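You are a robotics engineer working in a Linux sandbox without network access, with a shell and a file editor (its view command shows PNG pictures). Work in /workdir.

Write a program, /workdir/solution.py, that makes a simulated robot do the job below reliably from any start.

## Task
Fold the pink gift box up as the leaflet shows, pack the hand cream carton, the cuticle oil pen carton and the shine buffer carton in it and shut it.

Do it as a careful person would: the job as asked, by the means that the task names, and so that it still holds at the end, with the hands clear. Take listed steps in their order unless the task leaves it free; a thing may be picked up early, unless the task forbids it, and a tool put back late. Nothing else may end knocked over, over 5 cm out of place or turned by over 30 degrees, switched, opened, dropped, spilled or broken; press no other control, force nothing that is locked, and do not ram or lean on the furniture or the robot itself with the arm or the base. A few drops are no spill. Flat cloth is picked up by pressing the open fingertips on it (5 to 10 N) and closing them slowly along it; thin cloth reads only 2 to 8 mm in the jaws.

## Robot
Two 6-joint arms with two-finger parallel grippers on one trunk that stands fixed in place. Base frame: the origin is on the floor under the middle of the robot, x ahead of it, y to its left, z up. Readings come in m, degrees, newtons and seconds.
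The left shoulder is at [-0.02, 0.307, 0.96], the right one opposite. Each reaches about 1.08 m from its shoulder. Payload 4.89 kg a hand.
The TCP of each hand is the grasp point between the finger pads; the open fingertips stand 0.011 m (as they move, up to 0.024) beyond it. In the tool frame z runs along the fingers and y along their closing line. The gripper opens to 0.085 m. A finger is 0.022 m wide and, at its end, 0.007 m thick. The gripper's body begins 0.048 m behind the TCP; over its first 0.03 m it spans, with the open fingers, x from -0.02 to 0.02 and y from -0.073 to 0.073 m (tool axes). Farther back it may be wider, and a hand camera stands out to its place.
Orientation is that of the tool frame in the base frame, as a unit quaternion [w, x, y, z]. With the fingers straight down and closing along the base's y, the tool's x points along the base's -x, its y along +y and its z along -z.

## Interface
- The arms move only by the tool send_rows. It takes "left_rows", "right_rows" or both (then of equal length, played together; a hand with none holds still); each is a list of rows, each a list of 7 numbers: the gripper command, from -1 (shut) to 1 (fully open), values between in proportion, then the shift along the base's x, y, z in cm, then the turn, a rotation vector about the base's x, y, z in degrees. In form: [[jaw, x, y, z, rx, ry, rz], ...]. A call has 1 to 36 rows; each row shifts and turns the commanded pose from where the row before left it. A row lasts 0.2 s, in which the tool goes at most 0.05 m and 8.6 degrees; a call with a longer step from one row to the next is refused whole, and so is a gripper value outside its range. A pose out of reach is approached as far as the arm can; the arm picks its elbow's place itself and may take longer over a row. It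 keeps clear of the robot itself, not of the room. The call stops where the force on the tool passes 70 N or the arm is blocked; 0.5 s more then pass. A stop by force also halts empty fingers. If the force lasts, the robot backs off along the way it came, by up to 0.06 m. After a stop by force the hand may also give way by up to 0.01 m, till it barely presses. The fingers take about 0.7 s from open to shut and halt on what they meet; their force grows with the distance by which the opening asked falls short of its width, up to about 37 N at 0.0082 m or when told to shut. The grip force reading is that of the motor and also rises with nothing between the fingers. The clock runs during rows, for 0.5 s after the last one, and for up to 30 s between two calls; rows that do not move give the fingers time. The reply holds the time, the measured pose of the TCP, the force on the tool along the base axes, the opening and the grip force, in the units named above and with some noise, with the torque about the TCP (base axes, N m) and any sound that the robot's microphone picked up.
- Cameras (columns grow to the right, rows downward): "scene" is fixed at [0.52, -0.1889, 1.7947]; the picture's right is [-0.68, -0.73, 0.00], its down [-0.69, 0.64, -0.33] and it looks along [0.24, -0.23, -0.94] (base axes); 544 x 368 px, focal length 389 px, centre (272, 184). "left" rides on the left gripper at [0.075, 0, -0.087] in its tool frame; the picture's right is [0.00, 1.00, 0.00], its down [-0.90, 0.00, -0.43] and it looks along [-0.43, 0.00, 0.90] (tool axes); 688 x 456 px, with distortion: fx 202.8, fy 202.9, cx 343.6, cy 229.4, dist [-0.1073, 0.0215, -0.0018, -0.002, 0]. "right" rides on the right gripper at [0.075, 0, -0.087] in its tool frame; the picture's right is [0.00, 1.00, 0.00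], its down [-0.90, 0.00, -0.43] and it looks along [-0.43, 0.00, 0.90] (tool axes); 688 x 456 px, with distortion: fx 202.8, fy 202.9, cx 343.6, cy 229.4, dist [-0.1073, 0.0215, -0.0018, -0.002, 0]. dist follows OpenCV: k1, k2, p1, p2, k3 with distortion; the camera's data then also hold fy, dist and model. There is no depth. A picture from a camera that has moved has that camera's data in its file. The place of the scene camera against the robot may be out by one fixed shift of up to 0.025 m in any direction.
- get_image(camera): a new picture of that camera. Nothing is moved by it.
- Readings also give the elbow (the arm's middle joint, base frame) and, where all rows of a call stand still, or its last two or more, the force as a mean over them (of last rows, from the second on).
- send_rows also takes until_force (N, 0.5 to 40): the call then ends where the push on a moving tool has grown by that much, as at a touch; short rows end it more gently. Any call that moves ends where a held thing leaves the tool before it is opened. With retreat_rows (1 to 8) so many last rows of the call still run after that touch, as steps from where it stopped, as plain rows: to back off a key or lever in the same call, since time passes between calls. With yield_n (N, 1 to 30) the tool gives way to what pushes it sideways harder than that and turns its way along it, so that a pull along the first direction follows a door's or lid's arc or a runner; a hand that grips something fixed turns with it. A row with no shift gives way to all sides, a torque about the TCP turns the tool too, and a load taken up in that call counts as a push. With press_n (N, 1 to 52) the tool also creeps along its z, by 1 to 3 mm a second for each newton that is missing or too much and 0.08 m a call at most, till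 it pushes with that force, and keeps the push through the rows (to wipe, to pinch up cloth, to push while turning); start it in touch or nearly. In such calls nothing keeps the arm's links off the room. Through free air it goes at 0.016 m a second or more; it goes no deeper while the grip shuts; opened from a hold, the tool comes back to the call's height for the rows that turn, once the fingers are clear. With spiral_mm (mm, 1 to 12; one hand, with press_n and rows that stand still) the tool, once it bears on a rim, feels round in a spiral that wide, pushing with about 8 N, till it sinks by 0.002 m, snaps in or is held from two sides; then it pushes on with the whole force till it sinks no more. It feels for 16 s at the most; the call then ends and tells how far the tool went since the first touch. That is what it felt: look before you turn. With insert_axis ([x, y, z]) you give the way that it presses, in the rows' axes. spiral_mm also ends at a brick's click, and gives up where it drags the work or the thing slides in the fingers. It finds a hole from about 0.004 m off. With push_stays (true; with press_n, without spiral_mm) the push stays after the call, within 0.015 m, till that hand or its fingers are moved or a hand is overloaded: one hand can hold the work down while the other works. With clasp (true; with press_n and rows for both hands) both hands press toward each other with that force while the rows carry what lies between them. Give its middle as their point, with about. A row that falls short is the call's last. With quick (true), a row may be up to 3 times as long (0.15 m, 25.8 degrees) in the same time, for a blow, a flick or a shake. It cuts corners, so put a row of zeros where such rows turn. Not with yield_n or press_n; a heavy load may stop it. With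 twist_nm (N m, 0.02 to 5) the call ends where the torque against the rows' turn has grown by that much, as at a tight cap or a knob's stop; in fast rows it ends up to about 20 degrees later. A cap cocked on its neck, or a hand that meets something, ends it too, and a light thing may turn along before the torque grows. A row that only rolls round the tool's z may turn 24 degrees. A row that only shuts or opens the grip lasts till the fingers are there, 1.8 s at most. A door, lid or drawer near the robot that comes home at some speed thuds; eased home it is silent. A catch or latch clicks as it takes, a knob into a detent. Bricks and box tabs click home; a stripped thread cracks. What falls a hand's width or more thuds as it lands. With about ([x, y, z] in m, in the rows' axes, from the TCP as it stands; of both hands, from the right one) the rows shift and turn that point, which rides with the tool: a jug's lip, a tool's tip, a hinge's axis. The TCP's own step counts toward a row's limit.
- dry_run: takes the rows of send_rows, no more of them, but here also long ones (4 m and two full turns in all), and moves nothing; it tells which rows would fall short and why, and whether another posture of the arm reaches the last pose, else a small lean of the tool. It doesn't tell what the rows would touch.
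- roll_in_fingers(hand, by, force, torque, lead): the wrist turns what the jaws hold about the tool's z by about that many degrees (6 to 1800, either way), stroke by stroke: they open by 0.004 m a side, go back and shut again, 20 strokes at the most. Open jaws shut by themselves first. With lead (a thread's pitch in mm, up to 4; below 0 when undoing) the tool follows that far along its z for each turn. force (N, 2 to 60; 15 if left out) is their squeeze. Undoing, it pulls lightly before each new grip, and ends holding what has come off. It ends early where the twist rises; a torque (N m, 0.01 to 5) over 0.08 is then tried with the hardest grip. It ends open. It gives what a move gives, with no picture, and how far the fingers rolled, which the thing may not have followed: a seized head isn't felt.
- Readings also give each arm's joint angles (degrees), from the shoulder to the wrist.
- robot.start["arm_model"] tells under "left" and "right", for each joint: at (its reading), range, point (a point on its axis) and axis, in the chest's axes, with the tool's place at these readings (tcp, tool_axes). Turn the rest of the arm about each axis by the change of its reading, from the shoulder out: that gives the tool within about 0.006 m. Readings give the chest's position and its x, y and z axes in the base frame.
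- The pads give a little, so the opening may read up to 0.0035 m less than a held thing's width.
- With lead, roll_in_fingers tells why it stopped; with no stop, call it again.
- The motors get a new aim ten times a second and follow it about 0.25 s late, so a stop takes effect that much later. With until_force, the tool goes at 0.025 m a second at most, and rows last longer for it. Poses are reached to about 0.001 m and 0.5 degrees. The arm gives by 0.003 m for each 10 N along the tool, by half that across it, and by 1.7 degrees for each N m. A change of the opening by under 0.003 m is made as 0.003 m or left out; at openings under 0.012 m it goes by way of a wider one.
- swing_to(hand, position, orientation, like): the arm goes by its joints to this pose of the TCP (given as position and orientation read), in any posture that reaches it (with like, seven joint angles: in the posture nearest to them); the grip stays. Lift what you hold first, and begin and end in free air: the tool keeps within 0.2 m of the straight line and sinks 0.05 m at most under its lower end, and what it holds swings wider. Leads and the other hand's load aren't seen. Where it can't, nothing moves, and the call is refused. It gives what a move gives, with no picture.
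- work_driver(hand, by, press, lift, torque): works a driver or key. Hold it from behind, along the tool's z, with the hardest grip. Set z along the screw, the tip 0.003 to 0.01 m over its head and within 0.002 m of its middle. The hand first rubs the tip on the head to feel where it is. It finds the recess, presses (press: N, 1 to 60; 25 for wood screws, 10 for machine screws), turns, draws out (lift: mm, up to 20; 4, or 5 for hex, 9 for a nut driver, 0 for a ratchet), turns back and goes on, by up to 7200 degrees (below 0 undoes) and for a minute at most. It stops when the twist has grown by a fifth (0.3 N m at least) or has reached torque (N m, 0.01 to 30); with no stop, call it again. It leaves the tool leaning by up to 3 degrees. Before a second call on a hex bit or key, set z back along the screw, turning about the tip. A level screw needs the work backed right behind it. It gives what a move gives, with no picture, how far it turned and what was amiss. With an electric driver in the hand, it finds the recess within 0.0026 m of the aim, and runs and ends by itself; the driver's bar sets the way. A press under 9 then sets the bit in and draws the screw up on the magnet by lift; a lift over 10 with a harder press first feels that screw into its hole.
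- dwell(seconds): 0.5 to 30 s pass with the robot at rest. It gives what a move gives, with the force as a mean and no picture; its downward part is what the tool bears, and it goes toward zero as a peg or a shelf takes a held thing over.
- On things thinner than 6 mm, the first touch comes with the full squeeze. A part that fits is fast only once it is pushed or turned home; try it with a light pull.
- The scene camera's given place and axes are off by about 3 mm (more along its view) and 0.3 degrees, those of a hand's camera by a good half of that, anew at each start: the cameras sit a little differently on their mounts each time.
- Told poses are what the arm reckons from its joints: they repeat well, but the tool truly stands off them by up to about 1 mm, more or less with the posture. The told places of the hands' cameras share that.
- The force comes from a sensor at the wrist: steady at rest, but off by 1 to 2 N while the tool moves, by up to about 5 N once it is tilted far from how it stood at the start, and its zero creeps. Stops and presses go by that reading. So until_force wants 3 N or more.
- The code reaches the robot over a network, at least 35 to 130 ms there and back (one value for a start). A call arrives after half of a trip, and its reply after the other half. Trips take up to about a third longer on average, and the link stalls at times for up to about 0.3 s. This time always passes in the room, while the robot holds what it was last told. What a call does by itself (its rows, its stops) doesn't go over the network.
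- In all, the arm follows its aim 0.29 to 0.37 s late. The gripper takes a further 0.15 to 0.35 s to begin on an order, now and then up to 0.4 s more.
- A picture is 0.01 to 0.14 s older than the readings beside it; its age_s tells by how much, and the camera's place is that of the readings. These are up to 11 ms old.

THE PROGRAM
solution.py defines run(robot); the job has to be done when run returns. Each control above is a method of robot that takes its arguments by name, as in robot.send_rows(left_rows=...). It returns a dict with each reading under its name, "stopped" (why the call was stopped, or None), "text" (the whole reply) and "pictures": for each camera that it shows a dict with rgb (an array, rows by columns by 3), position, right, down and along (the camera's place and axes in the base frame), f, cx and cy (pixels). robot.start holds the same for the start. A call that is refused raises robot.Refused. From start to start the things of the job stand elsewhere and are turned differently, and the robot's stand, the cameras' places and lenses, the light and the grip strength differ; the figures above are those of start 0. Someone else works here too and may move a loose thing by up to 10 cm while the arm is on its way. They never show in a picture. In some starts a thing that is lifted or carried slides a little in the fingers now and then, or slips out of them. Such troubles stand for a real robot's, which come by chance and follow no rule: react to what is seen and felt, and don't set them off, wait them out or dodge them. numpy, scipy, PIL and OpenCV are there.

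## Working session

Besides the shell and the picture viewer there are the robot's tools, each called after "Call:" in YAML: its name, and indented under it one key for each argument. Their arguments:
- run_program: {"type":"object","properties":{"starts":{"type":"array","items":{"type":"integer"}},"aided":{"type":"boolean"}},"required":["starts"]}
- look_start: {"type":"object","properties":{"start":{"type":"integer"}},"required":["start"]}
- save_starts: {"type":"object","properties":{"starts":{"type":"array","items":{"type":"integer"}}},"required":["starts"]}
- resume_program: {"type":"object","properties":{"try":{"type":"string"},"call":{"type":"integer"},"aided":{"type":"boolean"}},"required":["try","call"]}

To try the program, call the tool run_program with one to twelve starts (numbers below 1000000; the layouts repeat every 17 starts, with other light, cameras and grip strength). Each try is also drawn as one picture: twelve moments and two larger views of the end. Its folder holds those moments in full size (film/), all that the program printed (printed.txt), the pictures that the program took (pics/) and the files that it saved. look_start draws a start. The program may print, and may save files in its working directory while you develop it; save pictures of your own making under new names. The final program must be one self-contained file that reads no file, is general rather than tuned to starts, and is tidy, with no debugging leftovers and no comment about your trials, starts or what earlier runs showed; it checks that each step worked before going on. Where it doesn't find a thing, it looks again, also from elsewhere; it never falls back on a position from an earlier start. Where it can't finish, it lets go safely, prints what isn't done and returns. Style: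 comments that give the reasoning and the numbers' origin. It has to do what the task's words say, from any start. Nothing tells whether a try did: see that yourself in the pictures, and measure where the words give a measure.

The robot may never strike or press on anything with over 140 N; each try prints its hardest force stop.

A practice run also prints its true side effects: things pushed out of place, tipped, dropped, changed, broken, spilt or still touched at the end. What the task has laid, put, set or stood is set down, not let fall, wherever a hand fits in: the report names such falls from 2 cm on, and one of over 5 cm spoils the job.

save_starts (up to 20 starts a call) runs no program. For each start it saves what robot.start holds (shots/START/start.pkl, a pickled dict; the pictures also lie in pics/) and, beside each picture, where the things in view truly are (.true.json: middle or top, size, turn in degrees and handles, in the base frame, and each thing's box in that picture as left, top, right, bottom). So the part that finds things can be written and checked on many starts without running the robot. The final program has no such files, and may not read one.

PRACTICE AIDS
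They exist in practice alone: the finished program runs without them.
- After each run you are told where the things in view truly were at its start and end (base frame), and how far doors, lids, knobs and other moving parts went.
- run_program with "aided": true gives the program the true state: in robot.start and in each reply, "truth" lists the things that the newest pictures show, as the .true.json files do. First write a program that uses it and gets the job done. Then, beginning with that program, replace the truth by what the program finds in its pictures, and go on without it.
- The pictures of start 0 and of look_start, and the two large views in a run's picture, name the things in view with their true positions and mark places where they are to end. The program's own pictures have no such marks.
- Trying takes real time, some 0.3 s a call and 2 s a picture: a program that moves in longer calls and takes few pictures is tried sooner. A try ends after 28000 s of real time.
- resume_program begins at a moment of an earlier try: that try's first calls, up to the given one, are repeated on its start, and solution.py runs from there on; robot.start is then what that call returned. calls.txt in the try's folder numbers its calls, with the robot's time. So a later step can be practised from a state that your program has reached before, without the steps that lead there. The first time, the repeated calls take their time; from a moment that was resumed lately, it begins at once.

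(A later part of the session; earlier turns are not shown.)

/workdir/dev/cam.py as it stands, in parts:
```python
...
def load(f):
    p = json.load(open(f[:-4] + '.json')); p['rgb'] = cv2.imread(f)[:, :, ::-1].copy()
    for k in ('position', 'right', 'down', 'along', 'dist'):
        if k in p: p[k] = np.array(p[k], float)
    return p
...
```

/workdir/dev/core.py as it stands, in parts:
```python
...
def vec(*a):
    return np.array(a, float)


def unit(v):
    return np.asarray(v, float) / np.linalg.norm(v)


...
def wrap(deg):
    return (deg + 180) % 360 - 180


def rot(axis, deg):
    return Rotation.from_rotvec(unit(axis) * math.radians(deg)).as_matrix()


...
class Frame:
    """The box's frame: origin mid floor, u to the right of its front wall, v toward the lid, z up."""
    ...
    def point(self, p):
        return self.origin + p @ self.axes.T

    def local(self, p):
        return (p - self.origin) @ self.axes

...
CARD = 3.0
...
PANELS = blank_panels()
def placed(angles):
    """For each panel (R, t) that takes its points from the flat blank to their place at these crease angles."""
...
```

View /tmp/a.png

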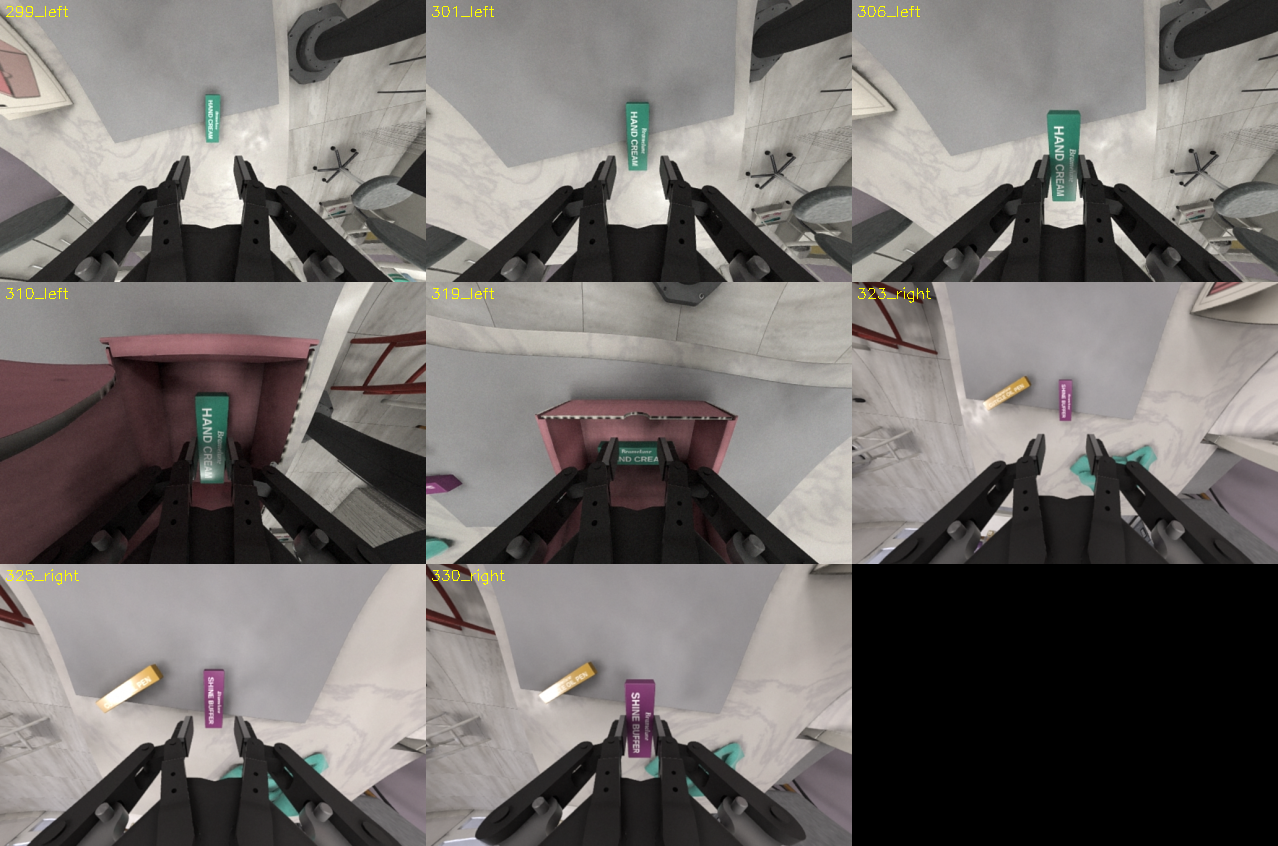

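```bash
cd /workdir/dev
python3 - <<'E'
s=open('core.py').read()
s=s.replace('''    return Rotation.from_rotvec(unit(axis) * math.radians(deg)).as_matrix()''','''    return cv2.Rodrigues(np.asarray(axis, float) * math.radians(deg))[0]''')
open('core.py','w').write(s)
E
grep -n "rot(" fold.py | grep -v "rot([UVZ]," ; cat > sight.py <<'E'


# ---------------------------------------------------------------------------
# Seeing. A thing is found by laying the outline of its model over the pixels of its colour.
# ---------------------------------------------------------------------------

# Hue (degrees), how far it may be off, and the saturation midway between the thing and its grey ground.
PINK = (352, 24, 0.16)


class View:
    """A picture with the colour cast and the lens's distortion taken out, enlarged twofold."""

    def __init__(self, picture):
        rgb = picture["rgb"].astype(np.float32)
        self.position = 1000 * np.array(picture["position"])
        self.axes = np.column_stack([picture[name] for name in ("right", "down", "along")])
        self.f = 2 * picture["f"]
        size = (round(2.2 * rgb.shape[1]), round(2.2 * rgb.shape[0]))
        self.centre = vec(*size) / 2
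        # Most of the room is grey, so the median of the brighter half of the picture is taken as neutral.
        brightness = rgb.sum(2)
        rgb /= np.median(rgb[brightness >= np.median(brightness)], axis=0)
        lens = [[picture["f"], 0, picture["cx"] - 0.5], [0, picture.get("fy", picture["f"]), picture["cy"] - 0.5], Z]
        plain = [[self.f, 0, self.centre[0]], [0, self.f, self.centre[1]], Z]
        maps = cv2.initUndistortRectifyMap(np.array(lens), vec(*picture.get("dist", [0] * 5)), None,
                                           np.array(plain), size, cv2.CV_32FC1)
        self.hue, self.saturation, self.value = cv2.split(
            cv2.cvtColor(cv2.remap(rgb, *maps, cv2.INTER_LINEAR), cv2.COLOR_RGB2HSV))

    def pixels(self, points):
        p = (points - self.position) @ self.axes
        return self.centre + self.f * p[..., :2] / np.maximum(p[..., 2:], 20)

    def on_plane(self, pixels, z):
        rays = np.c_[(pixels - self.centre) / self.f, np.ones(len(pixels))] @ self.axes.T
        return self.position + rays * (z - self.position[2]) / rays[:, 2:]

    def votes(self, colour):
        """Per pixel 1 for this colour, -1 for another, 0 where the black gripper or the picture's edge hides it."""
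        hue, width, least = colour
        votes = np.clip((self.saturation / least - 1) / 0.6, -1, 1)
        votes[abs(wrap(self.hue - hue)) > width] = -1
        votes[(self.value < 0.12) | (self.value < 0.36) & (self.saturation < 0.3)] = 0
        return votes


def covered(votes, outlines):
    """The sum of the votes within convex outlines."""
    corners = np.vstack(outlines)
    low = np.clip(corners.min(0), 0, votes.shape[::-1]).astype(int)
    high = np.clip(corners.max(0) + 2, 0, votes.shape[::-1]).astype(int)
    if (high <= low).any():
        return 0.0
    part = votes[low[1]:high[1], low[0]:high[0]]
    mask = np.zeros(part.shape, np.uint8)
    for outline in outlines:
        cv2.fillConvexPoly(mask, np.round((outline - low) * 16).astype(np.int32), 1, shift=4)
    return cv2.mean(part, mask)[0] * cv2.countNonZero(mask)


def search(score, guess, spread, rounds=28):
    """The best-scoring values near a guess: each round draws from the scatter of the last round's best quarter."""
    rng, mean, scatter = np.random.default_rng(0), np.array(guess, float), np.diag(np.square(spread))
    for _ in range(rounds):
        moves = rng.multivariate_normal(0 * mean, scatter, 12 + 4 * len(mean))
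        best = moves[np.argsort([-score(mean + move) for move in moves])[:len(moves) // 4]]
        mean, scatter = mean + best.mean(0), 0.6 * scatter + 0.4 * best.T @ best / len(best)
    return mean


def box_outlines(view, frame, panels):
    """In the picture, the face that each panel turns to the camera."""
    eye, outlines = frame.local(view.position), []
    for name, (R, t) in panels.items():
        face = np.sign((eye - t) @ R[:, 2]) * CARD / 2
        outlines.append(view.pixels(frame.point(OUTLINES[name] @ R[:, :2].T + t + face * R[:, 2])))
    return outlines


def fit_box(views, frame, angles, loose=None, spread=6.0):
    """Fits the box's place and the angles named in `loose` (name: how far it may be off).

    Gives the frame, the angles and the share of the visible model that is pink indeed.
    """
    loose = loose or {}
    votes = [view.votes(PINK) for view in views]

    def unpack(x):
        return Frame(x[0], x[1], frame.origin[2], x[2]), {**angles, **dict(zip(loose, x[3:]))}

    def total(x, maps):
        place, bends = unpack(x)
        panels = placed(bends)
        return sum(covered(m, box_outlines(view, place, panels)) for view, m in zip(views, maps))

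    guess = vec(*frame.origin[:2], frame.yaw, *[angles.get(name, 0) for name in loose])
    spreads = vec(spread, spread, spread / 3, *loose.values())
    # A slight pull toward the guess settles the angles that do not show in the outline.
    x = search(lambda x: total(x, votes) - 15 * np.sum(((x - guess) / spreads)[3:] ** 2), guess, spreads)
    return *unpack(x), (1 + total(x, votes) / max(1.0, total(x, [abs(m) for m in votes]))) / 2


def blobs(view, colour, z):
    """The patches of a colour as rectangles on the level z: (middle, long side, short side, heading)."""
    mask = cv2.morphologyEx((view.votes(colour) > 0).astype(np.uint8), cv2.MORPH_CLOSE, np.ones((5, 5)))
    found = []
    for contour in cv2.findContours(mask, cv2.RETR_EXTERNAL, cv2.CHAIN_APPROX_SIMPLE)[0]:
        if cv2.contourArea(contour) > 40:
            middle, (a, b), heading = cv2.minAreaRect(view.on_plane(contour[:, 0], z)[:, :2].astype(np.float32))
            found.append((vec(*middle, z), max(a, b), min(a, b), heading if a > b else heading + 90))
    return found


def spot_blank(view):
    """Roughly where the flat blank lies: the pink patch that its outline, turned any way, covers best."""
    votes, panels, frames = view.votes(PINK), placed({}), []
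    for middle, long, _, _ in blobs(view, PINK, BOARD_Z):
        if 250 < long < 550:
            for yaw in range(0, 360, 8):
                frames.append(Frame(*(middle - rot(Z, yaw) @ (BALANCE * V))[:2], BOARD_Z + CARD / 2, wrap(yaw)))
    best = sorted(frames, key=lambda frame: -covered(votes, box_outlines(view, frame, panels)))
    fits = [fit_box([view], frame, {}, spread=20) for frame in best[:3]]
    frame, _, share = max(fits, key=lambda fit: fit[2], default=(None, None, 0))
    return frame if share > 0.85 else None


def fit_board(views, near):
    """The board's frame (axes like those of the box at work): the rectangle that is darker than the table round it."""
    along = np.linspace(-1, 1, 60)[:, None]
    sides = [(along * BOARD_U * U + s * BOARD_V * V, s * V) for s in (-1, 1)]
    sides += [(along[::2] * BOARD_V * V + s * BOARD_U * U, s * U) for s in (-1, 1)]
    rim = np.vstack([points for points, _ in sides])
    outward = np.vstack([points * 0 + normal for points, normal in sides])
    # Only grey counts: neither things on the board nor the black grippers or the dark pad under its edge.
    greys = [np.where((view.saturation < 0.14) & (view.value > 0.4), cv2.blur(view.value, (3, 3)), np.nan)
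             for view in views]

    def contrast(x, reach):
        frame, total = Frame(x[0], x[1], BOARD_Z, x[2]), 0.0
        points = frame.point(rim + np.multiply.outer([reach, -reach, reach / 3, -reach / 3], outward))
        for view, grey in zip(views, greys):
            seen = cv2.remap(grey, view.pixels(points).astype(np.float32), None, cv2.INTER_NEAREST, borderValue=np.nan)
            total += np.nansum(np.clip(seen[::2] - seen[1::2], -0.08, 0.08))
        return total

    grid = [(near[0] + x, near[1] + y, yaw) for x in range(-150, 151, 15) for y in range(-210, 211, 15)
            for yaw in (-96, -93, -90, -87, -84)]
    x = max(grid, key=lambda x: contrast(x, 20))
    x = search(lambda x: contrast(x, 15), x, (8, 8, 1.5), 10)
    x = search(lambda x: contrast(x, 6), x, (3, 3, 0.5), 15)
    return Frame(x[0], x[1], BOARD_Z, x[2])
E
cat >> core.py <<'E'


OUTLINES = {name: np.array(panel[3], float) for name, panel in PANELS.items()}
BALANCE = 53.0
TABLE_Z, BOARD_Z, BOARD_U, BOARD_V = 750.0, 758.0, 390.0, 210.0
E
cat > /tmp/v.py <<'E'
import pickle,json,glob,time,sys
for f in ('core','sight'): exec(open('/workdir/dev/%s.py'%f).read())
ims=[]
for s in map(int,sys.argv[1:]):
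    S=pickle.load(open(f'/workdir/shots/{s}/start.pkl','rb')); P=S['pictures']; t0=time.time()
    d=json.load(open(glob.glob(f'/workdir/shots/{s}/pics/*scene.true.json')[0])); d=d if isinstance(d,list) else d['things']
    b=[t for t in d if t['name']=='pink gift box'][0]; tr=vec(b['centre'][0]*1000,b['centre'][1]*1000,b['yaw'])
    W={k:View(p) for k,p in P.items()}
    F=spot_blank(W['scene']); t1=time.time()
    e=lambda F:'%5.1f %5.1f %4.1f'%tuple(np.r_[F.origin[:2],F.yaw]-tr)
    o=[e(F)]
    for ks in (['left'],['right'],['left','right']):
        G,_,q=fit_box([W[k] for k in ks],F,{},spread=15); o.append(e(G)+' q%.2f'%q)
    t2=time.time(); B=fit_board([W['left'],W['right']],G.point(BALANCE*V)); t3=time.time(); B2=fit_board([W['scene']],G.point(BALANCE*V))
    print(s,' | '.join(o),'| board %.0f %.0f %.1f'%(*B.origin[:2],B.yaw),'scene %.0f %.0f %.1f'%(*(B2.origin-F.origin+G.origin)[:2],B2.yaw),'t %.1f %.1f %.1f'%(t1-t0,t2-t1,t3-t2))
E
python3 /tmp/v.py $(seq 0 16)
```

```text
0   3.4  11.4 -0.1 |   1.5  -1.5 -0.2 q0.91 |   5.4  -4.2 -0.7 q0.97 |   2.7  -3.0 -0.2 q0.94 | board 843 -396 -89.9 scene 845 -390 -89.9 t 1.4 1.4 0.3
1  -5.0 -10.0  0.4 |  -4.2   1.8  0.1 q0.90 |   4.5   2.4  0.1 q0.98 |  -1.0   1.9  0.4 q0.93 | board 835 -347 -91.3 scene 839 -349 -91.0 t 1.3 1.4 0.3
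2  -1.2   9.7  0.2 |  -3.4   1.8  0.1 q0.94 |   1.0  -1.3  0.0 q0.94 |  -1.8   0.4  0.0 q0.93 | board 840 -298 -89.9 scene 841 -303 -89.9 t 1.2 1.4 0.3
3   9.5  -5.7 -0.5 |  -0.0  -3.6 -0.7 q0.92 |   0.1  -0.9 -0.8 q0.99 |  -0.1  -1.9 -0.7 q0.96 | board 844 -276 -91.5 scene 846 -284 -91.3 t 1.3 1.5 0.3
4   3.9  -5.7  0.1 |  -2.0  -0.8  0.5 q0.92 |   1.1  -0.0  0.1 q1.00 |  -0.8  -0.1  0.5 q0.95 | board 840 -350 -89.9 scene 843 -354 -89.9 t 1.2 1.4 0.3
5  -1.9   7.8  0.2 |  -0.4  -3.1  0.1 q0.92 |   3.4   4.1 -0.0 q0.94 |   0.9   0.6  0.1 q0.91 | board 840 -292 -91.6 scene 844 -291 -91.5 t 1.2 1.4 0.3
6 -12.9  -4.5  0.1 |  -0.3   0.1  0.3 q0.94 |  -2.9   1.1  0.6 q0.85 |  -0.8   0.3  0.3 q0.92 | board 842 -325 -89.6 scene 848 -326 -89.6 t 1.2 1.4 0.3
7 -16.0 -11.4 -0.1 |  -2.2   2.6 -0.1 q0.93 |   1.6  -0.2 -0.6 q0.94 |  -0.7   1.1 -0.3 q0.93 | board 838 -291 -91.5 scene 841 -288 -91.3 t 1.2 1.5 0.3
8   4.8  -0.2  0.5 |   0.8  -0.9  0.8 q0.93 |  -2.4   1.9  0.5 q0.93 |  -0.5   0.5  0.6 q0.92 | board 844 -279 -90.1 scene 845 -289 -89.9 t 1.2 1.5 0.3
9 -11.5   1.8 -0.2 |  -1.5   1.3 -0.3 q0.94 |  -3.7  -3.5  0.0 q0.91 |  -2.4  -0.2 -0.2 q0.92 | board 840 -313 -91.2 scene 843 -316 -91.1 t 1.3 1.5 0.3
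10  -0.4  -9.9  0.4 |   0.8  -0.1  0.4 q0.97 |  -2.0  -0.7  0.0 q0.96 |  -0.2  -0.1  0.3 q0.96 | board 840 -248 -90.0 scene 841 -250 -89.8 t 1.3 1.6 0.3
11 -22.2   0.4  0.1 |  -4.5   1.2  0.2 q0.92 |  -0.6   4.2  0.2 q0.94 |  -2.6   2.4  0.5 q0.92 | board 889 -223 -90.7 scene 891 -222 -90.9 t 1.3 1.5 0.3
12   7.8  -5.8  0.4 |  -0.6   2.5  0.3 q0.95 |  -1.4  -2.2  0.2 q0.95 |  -0.7   0.2  0.1 q0.95 | board 833 -299 -89.2 scene 834 -305 -88.8 t 1.3 1.5 0.3
13  -5.7   9.9 -0.3 |  -2.6   3.5  0.0 q0.90 |  -0.2   4.5 -0.2 q0.98 |  -1.3   4.1 -0.1 q0.94 | board 884 -310 -88.9 scene 886 -314 -89.5 t 1.3 1.5 0.3
14 -14.5  -2.8 -0.3 |   0.4   2.4 -0.2 q0.97 |   4.9   3.6  0.0 q0.95 |   2.2   2.8 -0.2 q0.95 | board 893 -230 -89.2 scene 896 -233 -89.1 t 1.3 1.6 0.3
15   1.6  -2.8 -0.4 |   0.5  -0.3 -0.3 q0.98 |  -0.4  -1.0 -0.1 q0.95 |  -0.2  -0.7 -0.3 q0.97 | board 840 -268 -91.4 scene 841 -262 -91.3 t 1.3 1.6 0.3
16 -11.2  -9.4  0.6 |  -2.8   3.0  0.2 q0.95 |  -1.2  -0.8  0.6 q0.94 |  -1.5   1.5  0.7 q0.94 | board 840 -299 -90.0 scene 842 -304 -89.8 t 1.3 1.5 0.3
```

```bash
cd /workdir/dev; cat > /tmp/v2.py <<'E'
import pickle,json,glob,time,sys
for f in ('core','sight'): exec(open('/workdir/dev/%s.py'%f).read())
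tiles=[]
for s in range(17):
    S=pickle.load(open(f'/workdir/shots/{s}/start.pkl','rb')); P=S['pictures']
    d=json.load(open(glob.glob(f'/workdir/shots/{s}/pics/*scene.true.json')[0])); d=d if isinstance(d,list) else d['things']
    W=View(P['scene']); o=[]; row=[]
    for t in d:
        if t['name'].endswith('carton') or t['name']=='pink gift box':
            l,tp,r,b=t['box']; off=W.centre-2*vec(272,184)
            sl=np.s_[int(2*tp+off[1]):int(2*b+off[1]),int(2*l+off[0]):int(2*r+off[0])]
            h,sa,v=W.hue[sl],W.saturation[sl],W.value[sl]; m=sa>=np.percentile(sa,75 if t['name'][0]!='p' else 30)
            o.append('%s h%.0f±%.0f s%.2f v%.2f'%(t['name'][:4],np.median((h[m]-100)%360+100)%360,np.std((h[m]-100)%360),np.median(sa[m]),np.median(v[m])))
            if t['name'][0]!='p':
                cx,cy=(l+r)//2,(tp+b)//2; im=np.pad(P['scene']['rgb'],((30,30),(30,30),(0,0)))[cy:cy+60,cx:cx+60]; row.append(cv2.resize(im,(120,120),interpolation=cv2.INTER_CUBIC))
    if s%4==0: print(s,' | '.join(o))
    tiles.append(np.hstack(row))
tiles.append(tiles[0]*0)
cv2.imwrite('/tmp/a.png',np.vstack([np.hstack(tiles[i:i+3]) for i in range(0,18,3)])[:,:,::-1])
E
python3 /tmp/v2.py
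```

```text
0 pink h346±1 s0.23 v1.10 | hand h168±1 s0.50 v0.80 | cuti h44±2 s0.61 v0.88 | shin h307±2 s0.45 v0.51
4 pink h347±1 s0.24 v1.13 | hand h168±2 s0.39 v0.83 | cuti h43±3 s0.38 v1.08 | shin h310±3 s0.35 v0.69
8 pink h347±1 s0.24 v1.07 | hand h167±2 s0.55 v0.77 | cuti h43±4 s0.32 v1.08 | shin h309±2 s0.45 v0.57
12 pink h345±2 s0.22 v1.03 | hand h168±2 s0.50 v0.75 | cuti h45±1 s0.50 v1.17 | shin h303±3 s0.38 v0.71
16 pink h348±1 s0.25 v1.04 | hand h164±4 s0.51 v0.36 | cuti h43±1 s0.60 v1.01 | shin h297±13 s0.14 v0.95
```

View /tmp/a.png

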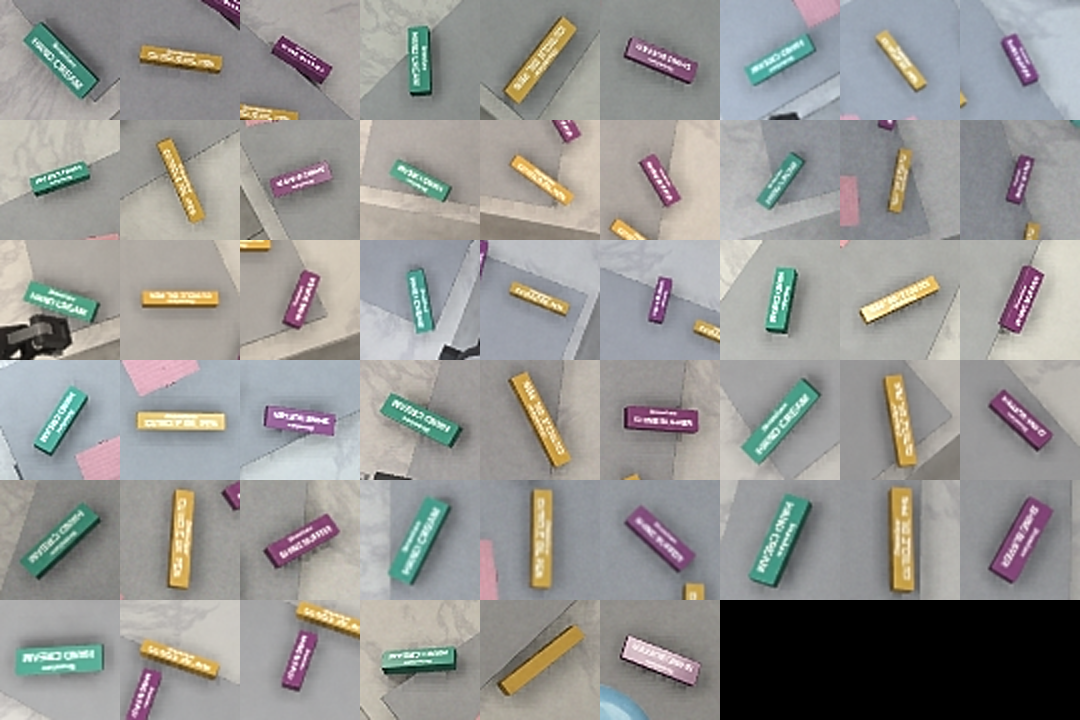

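```bash
cd /workdir; sed -i 's/PINK = (352, 24, 0.16)/PINK = (348, 20, 0.125)/' dev/sight.py; cut -c1-150 runs/027_start10/printed.txt | head -24; echo; cut -c1-130 runs/032_start10/printed.txt | grep -v "^down\|>>"; cat dev/x6.py; python3 /tmp/v.py 0 5 9 13
```

```text
back started L-4,2,35 R1,0,0 725,-215,759/-87 t0 F=1 B=33 
lifted [  40.4 -123.3   -6.9] [ 0.3 -0.6 -0.7] L-4,2,35 R-6,1,-1 726,-215,759/-87 t0 F=39 
top L-4,2,35 R-3,0,0 F=76 
front started L-4,2,35 R0,0,-0 726,-215,759/-87 t0 F=37 B=33 
unpinned L-0,0,-0 R0,-0,-1 726,-215,759/-87 t0 F=37 B=33 
top L-3,-1,20 R5,0,6 725,-215,759/-87 t0 B=147 LID=1 lbe=-26 rbe=-26 
back set L-2,-0,22 R1,-0,-0 725,-215,759/-87 t0 F=37 B=87 LID=2 T=1 lbe=-12 
top L0,-2,21 R-3,0,6 731,-215,759/-86 t0 F=142 lfe=-11 rfe=-11 rbe=-12 
walls L-0,-0,0 R0,-0,-0 731,-215,759/-86 t0 T=1 lfe=-1 rfe=-1 
held L0,-0,-0 R1,0,1 730,-216,760/-86 t0 F=90 B=86 
ear L-2,-1,-1 R1,-2,1 731,-216,762/-86 t2 B=75 LID=0 lbe=154 lo=-2 li=1 ro=2 
ear L1,0,0 R-0,-2,1 730,-216,762/-86 t1 lfe=167 lbe=80 
free L-0,-1,-0 R0,0,-0 730,-216,759/-86 t0 lfe=87 lbe=80 lo=0 
ear L0,-1,0 R0,-2,1 729,-215,760/-86 t1 rbe=153 ro=0 
ear L-1,-1,-0 R2,-1,0 rfe=164 rbe=79 
ears L-0,-1,-1 R-0,0,-0 729,-215,760/-86 t1 F=89 B=74 lfe=87 rfe=86 lbe=80 rbe=79 
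under L-0,-1,-1 R2,-2,0 732,-215,779/-86 t22 F=68 ro=4 rt=2 ri=1 
raised L-1,-0,-0 R1,-3,1 729,-215,760/-86 t1 F=89 rfe=89 rbe=87 ro=83 rt=7 ri=6 
 L-1,-0,-0 R1,-3,1  
over L-1,1,-0 R2,-2,1 rfe=90 rbe=90 ro=90 rt=15 ri=13 
over L0,0,-0 R0,-3,2 730,-215,760/-86 t1 rbe=92 rt=43 ri=16 
over L-1,-1,-2 R0,-1,3 730,-215,760/-86 t0 rbe=97 rt=67 ri=26 
open L-1,-2,-1 R0,1,2 729,-215,760/-86 t0 rfe=89 rbe=87 ro=83 rt=76 ri=24 
 L-1,-2,-2 R0,-0,2 rbe=89 ro=86 rt=60 ri=63 

left done L-0,-0,-0 R0,0,-1 729,-212,759/-86 t0 lfe=89 rfe=85 lo=90 lt=94 li=85 ro=35 ri=1 
over L-1,-1,-0 R0,-1,2 729,-212,760/-86 t0 F=90 rfe=90 rbe=90 ro=90 rt=77 ri=12 
shut L2,-3,-0 R-6,2,10 ri=109 
press 30 z 22.5 None L3,-4,-0 R-9,2,30 731,-212,759/-86 t0 rt=76 ri=104 
press 38 z 19.5 click L4,-5,0 R-10,1,36 731,-212,760/-86 t0 rt=89 ri=92 
press 44 z 11.2 None L3,-5,-0 R-4,2,44 rt=94 ri=86 
off L-1,-1,-0 R-1,-1,-1 730,-212,760/-86 t0 rt=93 
body L0,-0,0 R-0,0,-1 729,-212,759/-86 t0 lfe=89 rfe=89 lo=90 lt=94 li=85 ro=90 rt=93 ri=86 
 L0,-0,0 R-0,0,-1 LID=-1 
 L0,-0,0 R-0,0,-1  

def run(robot):
    robot = Spy(robot); J = Job(robot); g = J.rig; L, R = J.left, J.right
    L.gap = R.gap = 0
    def look(tag):
        r = sc(tag, g, full=True); J.box = true_frame(r); J.angles.update(true_angles(r))
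    J.angles = dict(front=86, back=86); look('walls')
    J.hold(1); J.box = true_frame(sc('held', g))
    J.fold_ear(-1, 'back'); J.fold_ear(-1, 'front'); J.go(L, J.rest(L))
    J.let_go(1); look('free')
    J.hold(-1)
    J.fold_ear(1, 'back'); J.fold_ear(1, 'front'); J.go(R, J.rest(R)); sc('ears', g, full=True)
    J.raise_side(1); J.leave_side(1); J.let_go(-1); look('right up')
    J.hold(1); J.right_back(-1); sc('righted', g); J.raise_side(-1); sc('raised', g); J.roll_side(-1); J.let_go(1); look('left done')
    J.hold(-1); J.raise_side(1); J.roll_side(1); J.let_go(-1); look('body')
0   3.3  11.4 -0.1 |   0.7  -1.1 -0.2 q0.93 |   3.5  -5.0 -0.6 q0.98 |   1.5  -2.6 -0.1 q0.95 | board 843 -397 -89.9 scene 844 -392 -89.9 t 1.4 1.5 0.3
5  -1.8   7.8 -0.0 |  -1.0  -2.9  0.1 q0.94 |   2.5   3.6  0.1 q0.96 |   0.5   0.3  0.1 q0.94 | board 840 -292 -91.5 scene 843 -291 -91.5 t 1.3 1.5 0.3
9 -11.4   1.7 -0.1 |  -1.6   1.4 -0.2 q0.95 |  -3.6  -3.6 -0.1 q0.94 |  -2.8  -0.5 -0.3 q0.94 | board 840 -312 -91.2 scene 842 -317 -91.1 t 1.4 1.5 0.3
13  -5.8  10.0 -0.4 |  -3.1   3.7  0.3 q0.93 |  -0.6   4.2 -0.3 q0.99 |  -1.3   4.3 -0.2 q0.97 | board 884 -309 -88.9 scene 886 -314 -89.4 t 1.4 1.5 0.3
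```

```bash
cd /workdir; mkdir -p src old; cp -r dev old/dev_034; cat > src/a_core.py <<'E'
"""Folds the pink gift box, packs the three cartons and shuts the lid.

The flat blank is too thin to pinch off the board, so it is first pushed until its front wall overhangs the
board's edge, where a fingertip can lever it up. Then it is folded in the leaflet's order: back and front wall,
ears, outer and inner side walls, lid wings and tuck flap. The cartons go in, and the lid is shut. After each step
the hands' cameras measure where the box stands and how its panels lie, and a step that did not take is repeated.

Lengths are in mm, angles in degrees and forces in N.
"""
import math

import cv2
import numpy as np
from scipy.spatial.transform import Rotation

# ---------------------------------------------------------------------------------------------------------------
# Geometry
# ---------------------------------------------------------------------------------------------------------------

U, V, Z = np.eye(3)

# A fingertip, from the gripper's data: its width along the tool's x and its thickness along the closing line.
PAD_WIDTH, PAD_THICK = 22.0, 7.2


def vec(*values):
    return np.array(values, float)


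def unit(v):
    return v / np.linalg.norm(v)


def sin(deg):
    return np.sin(np.radians(deg))


def cos(deg):
    return np.cos(np.radians(deg))


def wrap(deg):
    return (deg + 180) % 360 - 180


def rot(axis, deg):
    """The turn about a unit axis."""
    return cv2.Rodrigues(axis * math.radians(deg))[0]


def span(a, b, size):
    """Evenly spaced values from a to b, at most `size` apart."""
    return np.linspace(a, b, max(1, math.ceil(abs(b - a) / size)) + 1)


def aim(along, camera):
    """Tool axes with the fingers pointing along `along` and the camera on the side `camera`."""
    z = unit(along)
    x = unit(camera - z * (z @ camera))
    return np.column_stack([x, np.cross(z, x), z])


def leaning(lean, toward, camera):
    """Tool axes for fingers that point down, the wrist leaning by `lean` toward the heading `toward`."""
    return aim(-vec(sin(lean) * cos(toward), sin(lean) * sin(toward), cos(lean)), camera)


def tip_depth(gap):
    """How far the fingertips stand beyond the TCP: they ride on a 57 mm link, 24 mm shut and 11 mm open."""
    return 24.1 + math.sqrt(57.15 ** 2 - (gap / 2 - 5.9) ** 2) - 56.85


class Pose:
    """A pose of a hand: the point midway between its fingertips, its axes and its opening."""

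    def __init__(self, tip, axes, gap=0.0):
        self.tip, self.axes, self.gap = tip, axes, gap

    @property
    def tcp(self):
        return self.tip - self.axes[:, 2] * tip_depth(self.gap)

    def __add__(self, shift):
        return Pose(self.tip + shift, self.axes, self.gap)

    def __sub__(self, shift):
        return self + -shift

    def opened(self, gap):
        """The same place of the wrist with another opening."""
        return Pose(self.tcp + self.axes[:, 2] * tip_depth(gap), self.axes, gap)

    def back(self, by):
        return self - by * self.axes[:, 2]

    def on(self, side):
        """A pose planned for the right end of the box, for that end (1) or mirrored for the left one (-1)."""
        flip = vec(side, 1, 1)
        return Pose(self.tip * flip, flip[:, None] * self.axes * vec(1, side, 1), self.gap)


def touching(point, direction, axes):
    """The shut hand whose fingertips, coming in `direction`, just touch the plane through `point`."""
    x, y, _ = abs(direction @ axes)
    return Pose(point - direction * (x * PAD_WIDTH / 2 + y * PAD_THICK), axes)


def one_finger(point, direction, axes, gap, other):
    """The open hand of which one fingertip touches like that, the other finger lying toward `other`."""
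    x, y, _ = abs(direction @ axes)
    across = axes[:, 1] * np.sign(axes[:, 1] @ other)
    return Pose(point - direction * (x * PAD_WIDTH + y * PAD_THICK) / 2 + across * (gap + PAD_THICK) / 2, axes, gap)


class Frame:
    """A level frame. The box's has its origin mid floor, u to the right of the front wall and v toward the lid."""

    def __init__(self, x, y, z, yaw):
        self.origin, self.yaw, self.axes = vec(x, y, z), yaw, rot(Z, yaw)

    def point(self, p):
        return self.origin + p @ self.axes.T

    def local(self, p):
        return (p - self.origin) @ self.axes

    def pose(self, pose):
        return Pose(self.point(pose.tip), self.axes @ pose.axes, pose.gap)


# ---------------------------------------------------------------------------------------------------------------
# The things of the job. Their sizes were measured on close pictures and by touch.
# ---------------------------------------------------------------------------------------------------------------

TABLE_Z, BOARD_Z = 750.0, 758.0
BOARD_U, BOARD_V = 390.0, 210.0  # half the grey board's length and depth

# The blank's creases and ends, from the middle of its floor. The creases lie in the middle of the card.
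CARD = 3.0
FLOOR_U, EAR_U, WING_U, TOP_U, INNER_U, END_U = 88.0, 85.0, 76.5, 149.0, 156.0, 215.0
FRONT_V, FLOOR_V, LID_V, TUCK_V, END_V = -111.5, 51.5, 112.5, 212.0, 267.0
HEIGHT = LID_V - FLOOR_V
BALANCE = 53.0  # v of the flat blank's centre of area

# A colour is its hue, how far that may be off, and the saturation that parts it from the grey ground.
PINK = (348, 20, 0.125)
# Colour, length, width and thickness of each carton, in the order of packing: the widest goes in first.
CARTONS = {
    "hand cream carton": ((168, 25, 0.17), 105, 30, 18),
    "shine buffer carton": ((305, 20, 0.13), 92, 28, 17),
    "cuticle oil pen carton": ((43, 16, 0.2), 120, 22, 17),
}
SIDES = {1: "right", -1: "left"}


def blank_panels():
    """name: (parent, a point of its crease, the crease's axis, its convex outline on the flat blank)."""
    def both(half):
        return np.array(half + [(-u, v) for u, v in reversed(half)], float)

    panels = {
        "floor": (None, None, None, both([(FLOOR_U, -FLOOR_V), (FLOOR_U, FLOOR_V)])),
        "front": ("floor", -FLOOR_V * V, -U, both([(EAR_U, FRONT_V), (EAR_U, -FLOOR_V)])),
        "back": ("floor", FLOOR_V * V, U, both([(EAR_U, FLOOR_V), (EAR_U, LID_V)])),
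        "lid": ("back", LID_V * V, U, both([(WING_U, LID_V), (WING_U, TUCK_V)])),
        "tuck": ("lid", TUCK_V * V, U, both([(72.5, TUCK_V), (72.5, 247), (70, 257), (63, 264.5), (53, END_V)])),
    }
    ear = [(EAR_U, 54.5), (129, 54.5), (132, 58), (132, 95), (109, 108.5), (EAR_U, 110)]
    wing = [(WING_U, 115), (88, 117), (100, 123), (115, 136), (129, 157), (129, 186), (WING_U, 208)]
    for side, name in SIDES.items():
        for part, parent, crease, outline in (
                ("front ear", "front", EAR_U, [(u, -v) for u, v in ear]),
                ("back ear", "back", EAR_U, ear),
                ("outer", "floor", FLOOR_U, [(FLOOR_U, -52.5), (TOP_U, -52.5), (TOP_U, 52.5), (FLOOR_U, 52.5)]),
                ("top", f"{name} outer", TOP_U, [(TOP_U, -49.5), (INNER_U, -49.5), (INNER_U, 49.5), (TOP_U, 49.5)]),
                ("inner", f"{name} top", INNER_U, [(INNER_U, -49), (END_U, -46.5), (END_U, 46.5), (INNER_U, 49)]),
                ("wing", "lid", WING_U, wing)):
            panels[f"{name} {part}"] = (parent, side * crease * U, -side * V, np.array(outline) * vec(side, 1))
    return panels


PANELS = blank_panels()


def placed(angles):
    """For each panel (R, t) that takes its points from the flat blank to their place at these crease angles."""
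    out = {"floor": (np.eye(3), np.zeros(3))}
    for name, (parent, point, axis, _) in PANELS.items():
        if parent:
            (R, t), turn = out[parent], rot(axis, angles.get(name, 0.0))
            out[name] = (R @ turn, t + R @ (point - turn @ point))
    return out


def on_panel(name, u, v, angles, out=CARD / 2):
    """Where the blank's point (u, v) gets to; unless `out` says otherwise, on the box's outer face."""
    R, t = placed(angles)[name]
    return R @ vec(u, v, -out) + t


def inward(name, angles):
    """The direction in which a panel moves as it is folded further."""
    return placed(angles)[name][0][:, 2]
E
cat > src/b_sight.py <<'E'


# ---------------------------------------------------------------------------------------------------------------
# Seeing. The box is measured by laying the outline of its model over the pink pixels.
# ---------------------------------------------------------------------------------------------------------------

class View:
    """A picture with its colour cast and its lens's distortion taken out, enlarged twofold for finer outlines."""

    def __init__(self, picture, mount=np.zeros(6)):
        rgb = picture["rgb"].astype(np.float32)
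        self.told = 1000 * np.array(picture["position"]), np.column_stack(
            [picture[name] for name in ("right", "down", "along")])
        self.remount(mount)
        size = (round(2.2 * rgb.shape[1]), round(2.2 * rgb.shape[0]))
        self.f, self.centre = 2 * picture["f"], vec(*size) / 2
        # Most of the room is grey, so the median of the picture's brighter half is taken as neutral.
        brightness = rgb.sum(2)
        rgb /= np.median(rgb[brightness >= np.median(brightness)], axis=0)
        lens = [[picture["f"], 0, picture["cx"] - 0.5], [0, picture.get("fy", picture["f"]), picture["cy"] - 0.5], Z]
        plain = [[self.f, 0, self.centre[0]], [0, self.f, self.centre[1]], Z]
        maps = cv2.initUndistortRectifyMap(np.array(lens), vec(*picture.get("dist", [0] * 5)), None,
                                           np.array(plain), size, cv2.CV_32FC1)
        self.hue, self.saturation, self.value = cv2.split(
            cv2.cvtColor(cv2.remap(rgb, *maps, cv2.INTER_LINEAR), cv2.COLOR_RGB2HSV))

    def remount(self, mount):
        """Corrects the camera's told place by a shift and a turn in its own axes."""
        position, axes = self.told
        self.position, self.axes = position + axes @ mount[:3], axes @ cv2.Rodrigues(np.radians(mount[3:]))[0]

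    def pixels(self, points):
        p = (points - self.position) @ self.axes
        return self.centre + self.f * p[..., :2] / np.maximum(p[..., 2:], 20)

    def on_level(self, pixels, z):
        """Where the rays of these pixels meet the level z; far away for those that do not point down."""
        rays = np.c_[(pixels - self.centre) / self.f, np.ones(len(pixels))] @ self.axes.T
        return self.position + rays * (z - self.position[2]) / np.minimum(rays[:, 2:], -0.01)

    def votes(self, colour):
        """Per pixel 1 for this colour, -1 for another, 0 where a black gripper or the picture's edge hides it."""
        hue, width, least = colour
        votes = np.clip((self.saturation / least - 1) / 0.6, -1, 1)
        votes[abs(wrap(self.hue - hue)) > width] = -1
        votes[(self.value < 0.12) | (self.value < 0.36) & (self.saturation < 0.3)] = 0
        return votes

    def patches(self, colour, z):
        """The patches of a colour as rectangles on the level z: (middle, long side, short side, heading)."""
        # The closing bridges a carton's white lettering, some 8 mm high.
        size = int(np.clip(8 * self.f / (self.position[2] - z), 5, 25))
        mask = cv2.morphologyEx((self.votes(colour) > 0).astype(np.uint8), cv2.MORPH_CLOSE, np.ones((size, size)))
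        found = []
        for contour in cv2.findContours(mask, cv2.RETR_EXTERNAL, cv2.CHAIN_APPROX_SIMPLE)[0]:
            if cv2.contourArea(contour) > 60:
                middle, (a, b), heading = cv2.minAreaRect(self.on_level(contour[:, 0], z)[:, :2].astype(np.float32))
                found.append((vec(*middle, z), max(a, b), min(a, b), heading if a > b else heading + 90))
        return found


def search(score, guess, spread, rounds=30):
    """The best-scoring values near a guess: each round draws from the scatter of the last round's best quarter."""
    rng, mean, scatter = np.random.default_rng(0), np.array(guess, float), np.diag(np.square(spread))
    for _ in range(rounds):
        moves = rng.multivariate_normal(0 * mean, scatter, 12 + 4 * len(mean))
        best = moves[np.argsort([-score(mean + move) for move in moves])[:len(moves) // 4]]
        mean, scatter = mean + best.mean(0), 0.65 * scatter + 0.35 * best.T @ best / len(best)
    return mean


def covered(view, votes, frame, panels):
    """The sum of the votes that the box covers, each panel with the face that it turns to the camera."""
    eye, outlines = frame.local(view.position), []
    for name, (R, t) in panels.items():
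        face = np.sign((eye - t) @ R[:, 2]) * CARD / 2
        outlines.append(view.pixels(frame.point(PANELS[name][3] @ R[:, :2].T + t + face * R[:, 2])))
    corners = np.vstack(outlines)
    low = np.clip(corners.min(0), 0, votes.shape[::-1]).astype(int)
    high = np.clip(corners.max(0) + 2, 0, votes.shape[::-1]).astype(int)
    if (high <= low).any():
        return 0.0
    part = votes[low[1]:high[1], low[0]:high[0]]
    mask = np.zeros(part.shape, np.uint8)
    for outline in outlines:
        cv2.fillConvexPoly(mask, np.round((outline - low) * 16).astype(np.int32), 1, shift=4)
    return cv2.mean(part, mask)[0] * cv2.countNonZero(mask)


def pink_share(views, frame, angles):
    """How much of the model, as far as it is not hidden, is pink indeed."""
    panels, net, seen = placed(angles), 0.0, 1.0
    for view in views:
        votes = view.votes(PINK)
        net, seen = net + covered(view, votes, frame, panels), seen + covered(view, abs(votes), frame, panels)
    return (1 + net / seen) / 2


def fit_box(views, frame, angles, loose, spread):
    """The box's frame, up to about `spread` from the given one, and its angles; `loose` says how unsure they are."""
    votes = [view.votes(PINK) for view in views]
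    guess = vec(*frame.origin[:2], frame.yaw, *[angles.get(name, 0) for name in loose])
    spreads = vec(spread, spread, spread / 3, *loose.values())

    def unpack(x):
        return Frame(x[0], x[1], frame.origin[2], x[2]), {**angles, **dict(zip(loose, x[3:]))}

    def score(x):
        place, bends = unpack(x)
        panels = placed(bends)
        # A slight pull toward the guess settles the angles that do not show in the outline.
        return (sum(covered(view, vote, place, panels) for view, vote in zip(views, votes))
                - 15 * np.sum(((x - guess) / spreads)[3:] ** 2))

    return unpack(search(score, guess, spreads))


def fit_mount(views, frame):
    """How a hand's camera truly sits: the correction with which its views agree on the flat blank's place."""
    votes, panels = [view.votes(PINK) for view in views], placed({})
    spreads = vec(3, 3, 0.5, 1.7, 1.7, 1.7, 0.17, 0.17, 0.17)  # the blank's, then the mount's stated errors

    def score(x):
        for view in views:
            view.remount(x[3:])
        place = Frame(*(frame.origin + vec(x[0], x[1], 0)), frame.yaw + x[2])
        return (sum(covered(view, vote, place, panels) for view, vote in zip(views, votes))
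                - 10 * np.sum((x / spreads)[3:] ** 2))

    return search(score, 0 * spreads, spreads, 45)[3:]


def spot_blank(views):
    """Roughly where the flat blank lies: the big pink patch that its outline, turned any way, covers best."""
    panels = placed({})
    for view in views:
        votes = view.votes(PINK)
        frames = [Frame(*(middle - rot(Z, yaw) @ (BALANCE * V))[:2], BOARD_Z + CARD / 2, yaw)
                  for middle, long, _, _ in view.patches(PINK, BOARD_Z) if 250 < long < 550
                  for yaw in range(-180, 180, 8)]
        frames.sort(key=lambda frame: -covered(view, votes, frame, panels))
        frames = [fit_box([view], frame, {}, {}, 20)[0] for frame in frames[:3]]
        best = max(frames, key=lambda frame: covered(view, votes, frame, panels), default=None)
        if best and pink_share([view], best, {}) > 0.85:
            return best
    return None


def fit_board(views, near):
    """The board's frame, v pointing away from the robot: the rectangle that is darker than the table round it."""
    along = np.linspace(-1, 1, 60)[:, None]
    sides = [(along * BOARD_U * U + s * BOARD_V * V, s * V) for s in (-1, 1)]
    sides += [(along[::2] * BOARD_V * V + s * BOARD_U * U, s * U) for s in (-1, 1)]
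    rim = np.vstack([points for points, _ in sides])
    outward = np.vstack([points * 0 + normal for points, normal in sides])
    # Only grey counts: neither the things on the board nor the black grippers or the dark pad under its edge.
    greys = [np.where((view.saturation < 0.14) & (view.value > 0.4), cv2.blur(view.value, (3, 3)), np.nan)
             for view in views]

    def contrast(x, reach):
        points = Frame(x[0], x[1], BOARD_Z, x[2]).point(
            rim + np.multiply.outer([reach, -reach, reach / 3, -reach / 3], outward))
        total = 0.0
        for view, grey in zip(views, greys):
            seen = cv2.remap(grey, view.pixels(points).astype(np.float32), None, cv2.INTER_NEAREST, borderValue=np.nan)
            total += np.nansum(np.clip(seen[::2] - seen[1::2], -0.08, 0.08))
        return total

    grid = [(near[0] + x, near[1] + y, yaw) for x in range(-150, 151, 15) for y in range(-240, 241, 15)
            for yaw in range(-99, -80, 3)]
    x = max(grid, key=lambda x: contrast(x, 20))
    x = search(lambda x: contrast(x, 15), x, (8, 8, 1.5), 10)
    x = search(lambda x: contrast(x, 6), x, (3, 3, 0.5), 15)
    return Frame(x[0], x[1], BOARD_Z, x[2])


class Carton:
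    """A carton as it was seen. It is seen whole unless glare on its gloss or something in front hid a part."""

    def __init__(self, name, middle, long, heading):
        self.name, self.middle, self.along = name, middle, vec(cos(heading), sin(heading), 0)
        _, self.length, self.width, self.thick = CARTONS[name]
        self.misfit = abs(long / self.length - 1.04)  # its side faces make it look a little longer
        self.whole = self.misfit < 0.14

    def line(self):
        return self.middle + np.linspace(-0.5, 0.5, 7)[:, None] * self.length * self.along


def spot_carton(name, views, board, z=BOARD_Z + 10):
    """The patch of the carton's colour on or near the board that comes nearest to its length, or None."""
    colour, length = CARTONS[name][:2]
    found = [Carton(name, middle, long, heading)
             for view in views for middle, long, short, heading in view.patches(colour, z)
             if 0.35 < long / length < 1.5 and 8 < short < 70
             and (abs(board.local(middle)[:2]) < vec(BOARD_U + 350, BOARD_V + 70)).all()]
    return min(found, key=lambda carton: carton.misfit, default=None)
E
cat > /tmp/v3.py <<'E'
import pickle,json,glob,time,sys
for f in ('a_core','b_sight'): exec(open('/workdir/src/%s.py'%f).read())
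for s in map(int,sys.argv[1:]):
    S=pickle.load(open(f'/workdir/shots/{s}/start.pkl','rb')); P=S['pictures']; t0=time.time()
    d=json.load(open(glob.glob(f'/workdir/shots/{s}/pics/*scene.true.json')[0])); d=d if isinstance(d,list) else d['things']; T={t['name']:t for t in d}
    W={k:View(p) for k,p in P.items()}
    F=spot_blank([W['scene']]); B=fit_board([W['scene']],F.point(BALANCE*V)); o=[]
    sh=F.origin-np.array(T['pink gift box']['centre'])*1000
    for n in CARTONS:
        for k in ('scene','left' if n[0]=='h' else 'right'):
            c=spot_carton(n,[W[k]],B)
            if c is None: o.append('none'); continue
            e=c.middle-np.array(T[n]['centre'])*1000-(sh if k=='scene' else 0)
            o.append('%d,%d/%d m%.2f'%(e[0],e[1],wrap(2*(np.degrees(np.arctan2(c.along[1],c.along[0]))-T[n]['yaw']))/2,c.misfit))
    print(s,' | '.join(o))
E
python3 /tmp/v3.py $(seq 0 16)
```

```text
0 0,-2/0 m0.00 | 2,0/0 m0.09 | -5,11/-2 m0.03 | 13,0/-2 m0.12 | -3,6/0 m0.02 | 4,-1/0 m0.07
1 0,-4/-1 m0.05 | -1,0/0 m0.06 | 0,0/0 m0.01 | 8,1/-1 m0.08 | 0,0/0 m0.00 | 6,0/0 m0.13
2 1,-2/0 m0.00 | 0,1/0 m0.01 | 0,5/0 m0.01 | 0,-3/0 m0.19 | 0,2/0 m0.00 | 1,-3/0 m0.15
3 0,-4/0 m0.00 | 4,0/0 m0.16 | 0,2/-1 m0.02 | 0,0/0 m0.10 | 1,5/0 m0.02 | -9,-28/-8 m0.55
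4 1,-2/0 m0.01 | -1,1/0 m0.01 | 1,3/0 m0.02 | 2,1/0 m0.10 | 2,1/0 m0.00 | 7,14/0 m0.23
5 0,-2/0 m0.00 | 1,-3/0 m0.00 | 0,1/1 m0.03 | 5,6/1 m0.16 | 0,0/0 m0.01 | 5,4/0 m0.10
6 2,0/0 m0.02 | 0,1/0 m0.02 | 0,4/0 m0.03 | none | 0,2/0 m0.00 | 1,3/0 m0.01
7 2,-4/0 m0.01 | 1,0/0 m0.02 | 0,4/0 m0.03 | none | 2,3/0 m0.00 | -24,2/0 m0.37
8 -1,-5/0 m0.03 | 2,1/0 m0.15 | 3,5/0 m0.00 | none | 0,3/0 m0.00 | -1,1/0 m0.13
9 1,0/0 m0.02 | 2,2/0 m0.04 | 0,1/0 m0.01 | -4,-1/-1 m0.14 | 0,1/0 m0.02 | -1,-2/0 m0.07
10 -1,-3/0 m0.03 | -2,-19/0 m0.39 | 0,1/0 m0.01 | -5,3/-1 m0.00 | 0,1/0 m0.01 | -3,4/0 m0.03
11 0,-3/0 m0.01 | -2,2/0 m0.01 | -1,2/0 m0.01 | 4,6/0 m0.13 | 0,1/0 m0.01 | 3,3/2 m0.03
12 -2,-7/0 m0.00 | 2,1/0 m0.07 | -1,3/1 m0.02 | 0,-1/0 m0.15 | 0,2/0 m0.00 | 0,-1/0 m0.10
13 0,-5/0 m0.00 | -4,0/0 m0.11 | -3,1/0 m0.02 | 3,5/0 m0.15 | -1,1/0 m0.01 | 3,3/0 m0.12
14 1,-2/0 m0.00 | 2,0/0 m0.10 | 0,2/0 m0.01 | 6,0/0 m0.17 | 0,2/0 m0.01 | 11,-1/0 m0.20
15 -1,-2/0 m0.02 | 4,2/0 m0.12 | -3,4/0 m0.06 | 0,0/0 m0.03 | -3,7/0 m0.01 | 2,0/0 m0.16
16 0,-7/4 m0.03 | 0,1/4 m0.05 | 15,-19/2 m0.57 | 0,-1/0 m0.03 | 0,6/0 m0.00 | -5,3/0 m0.13
```

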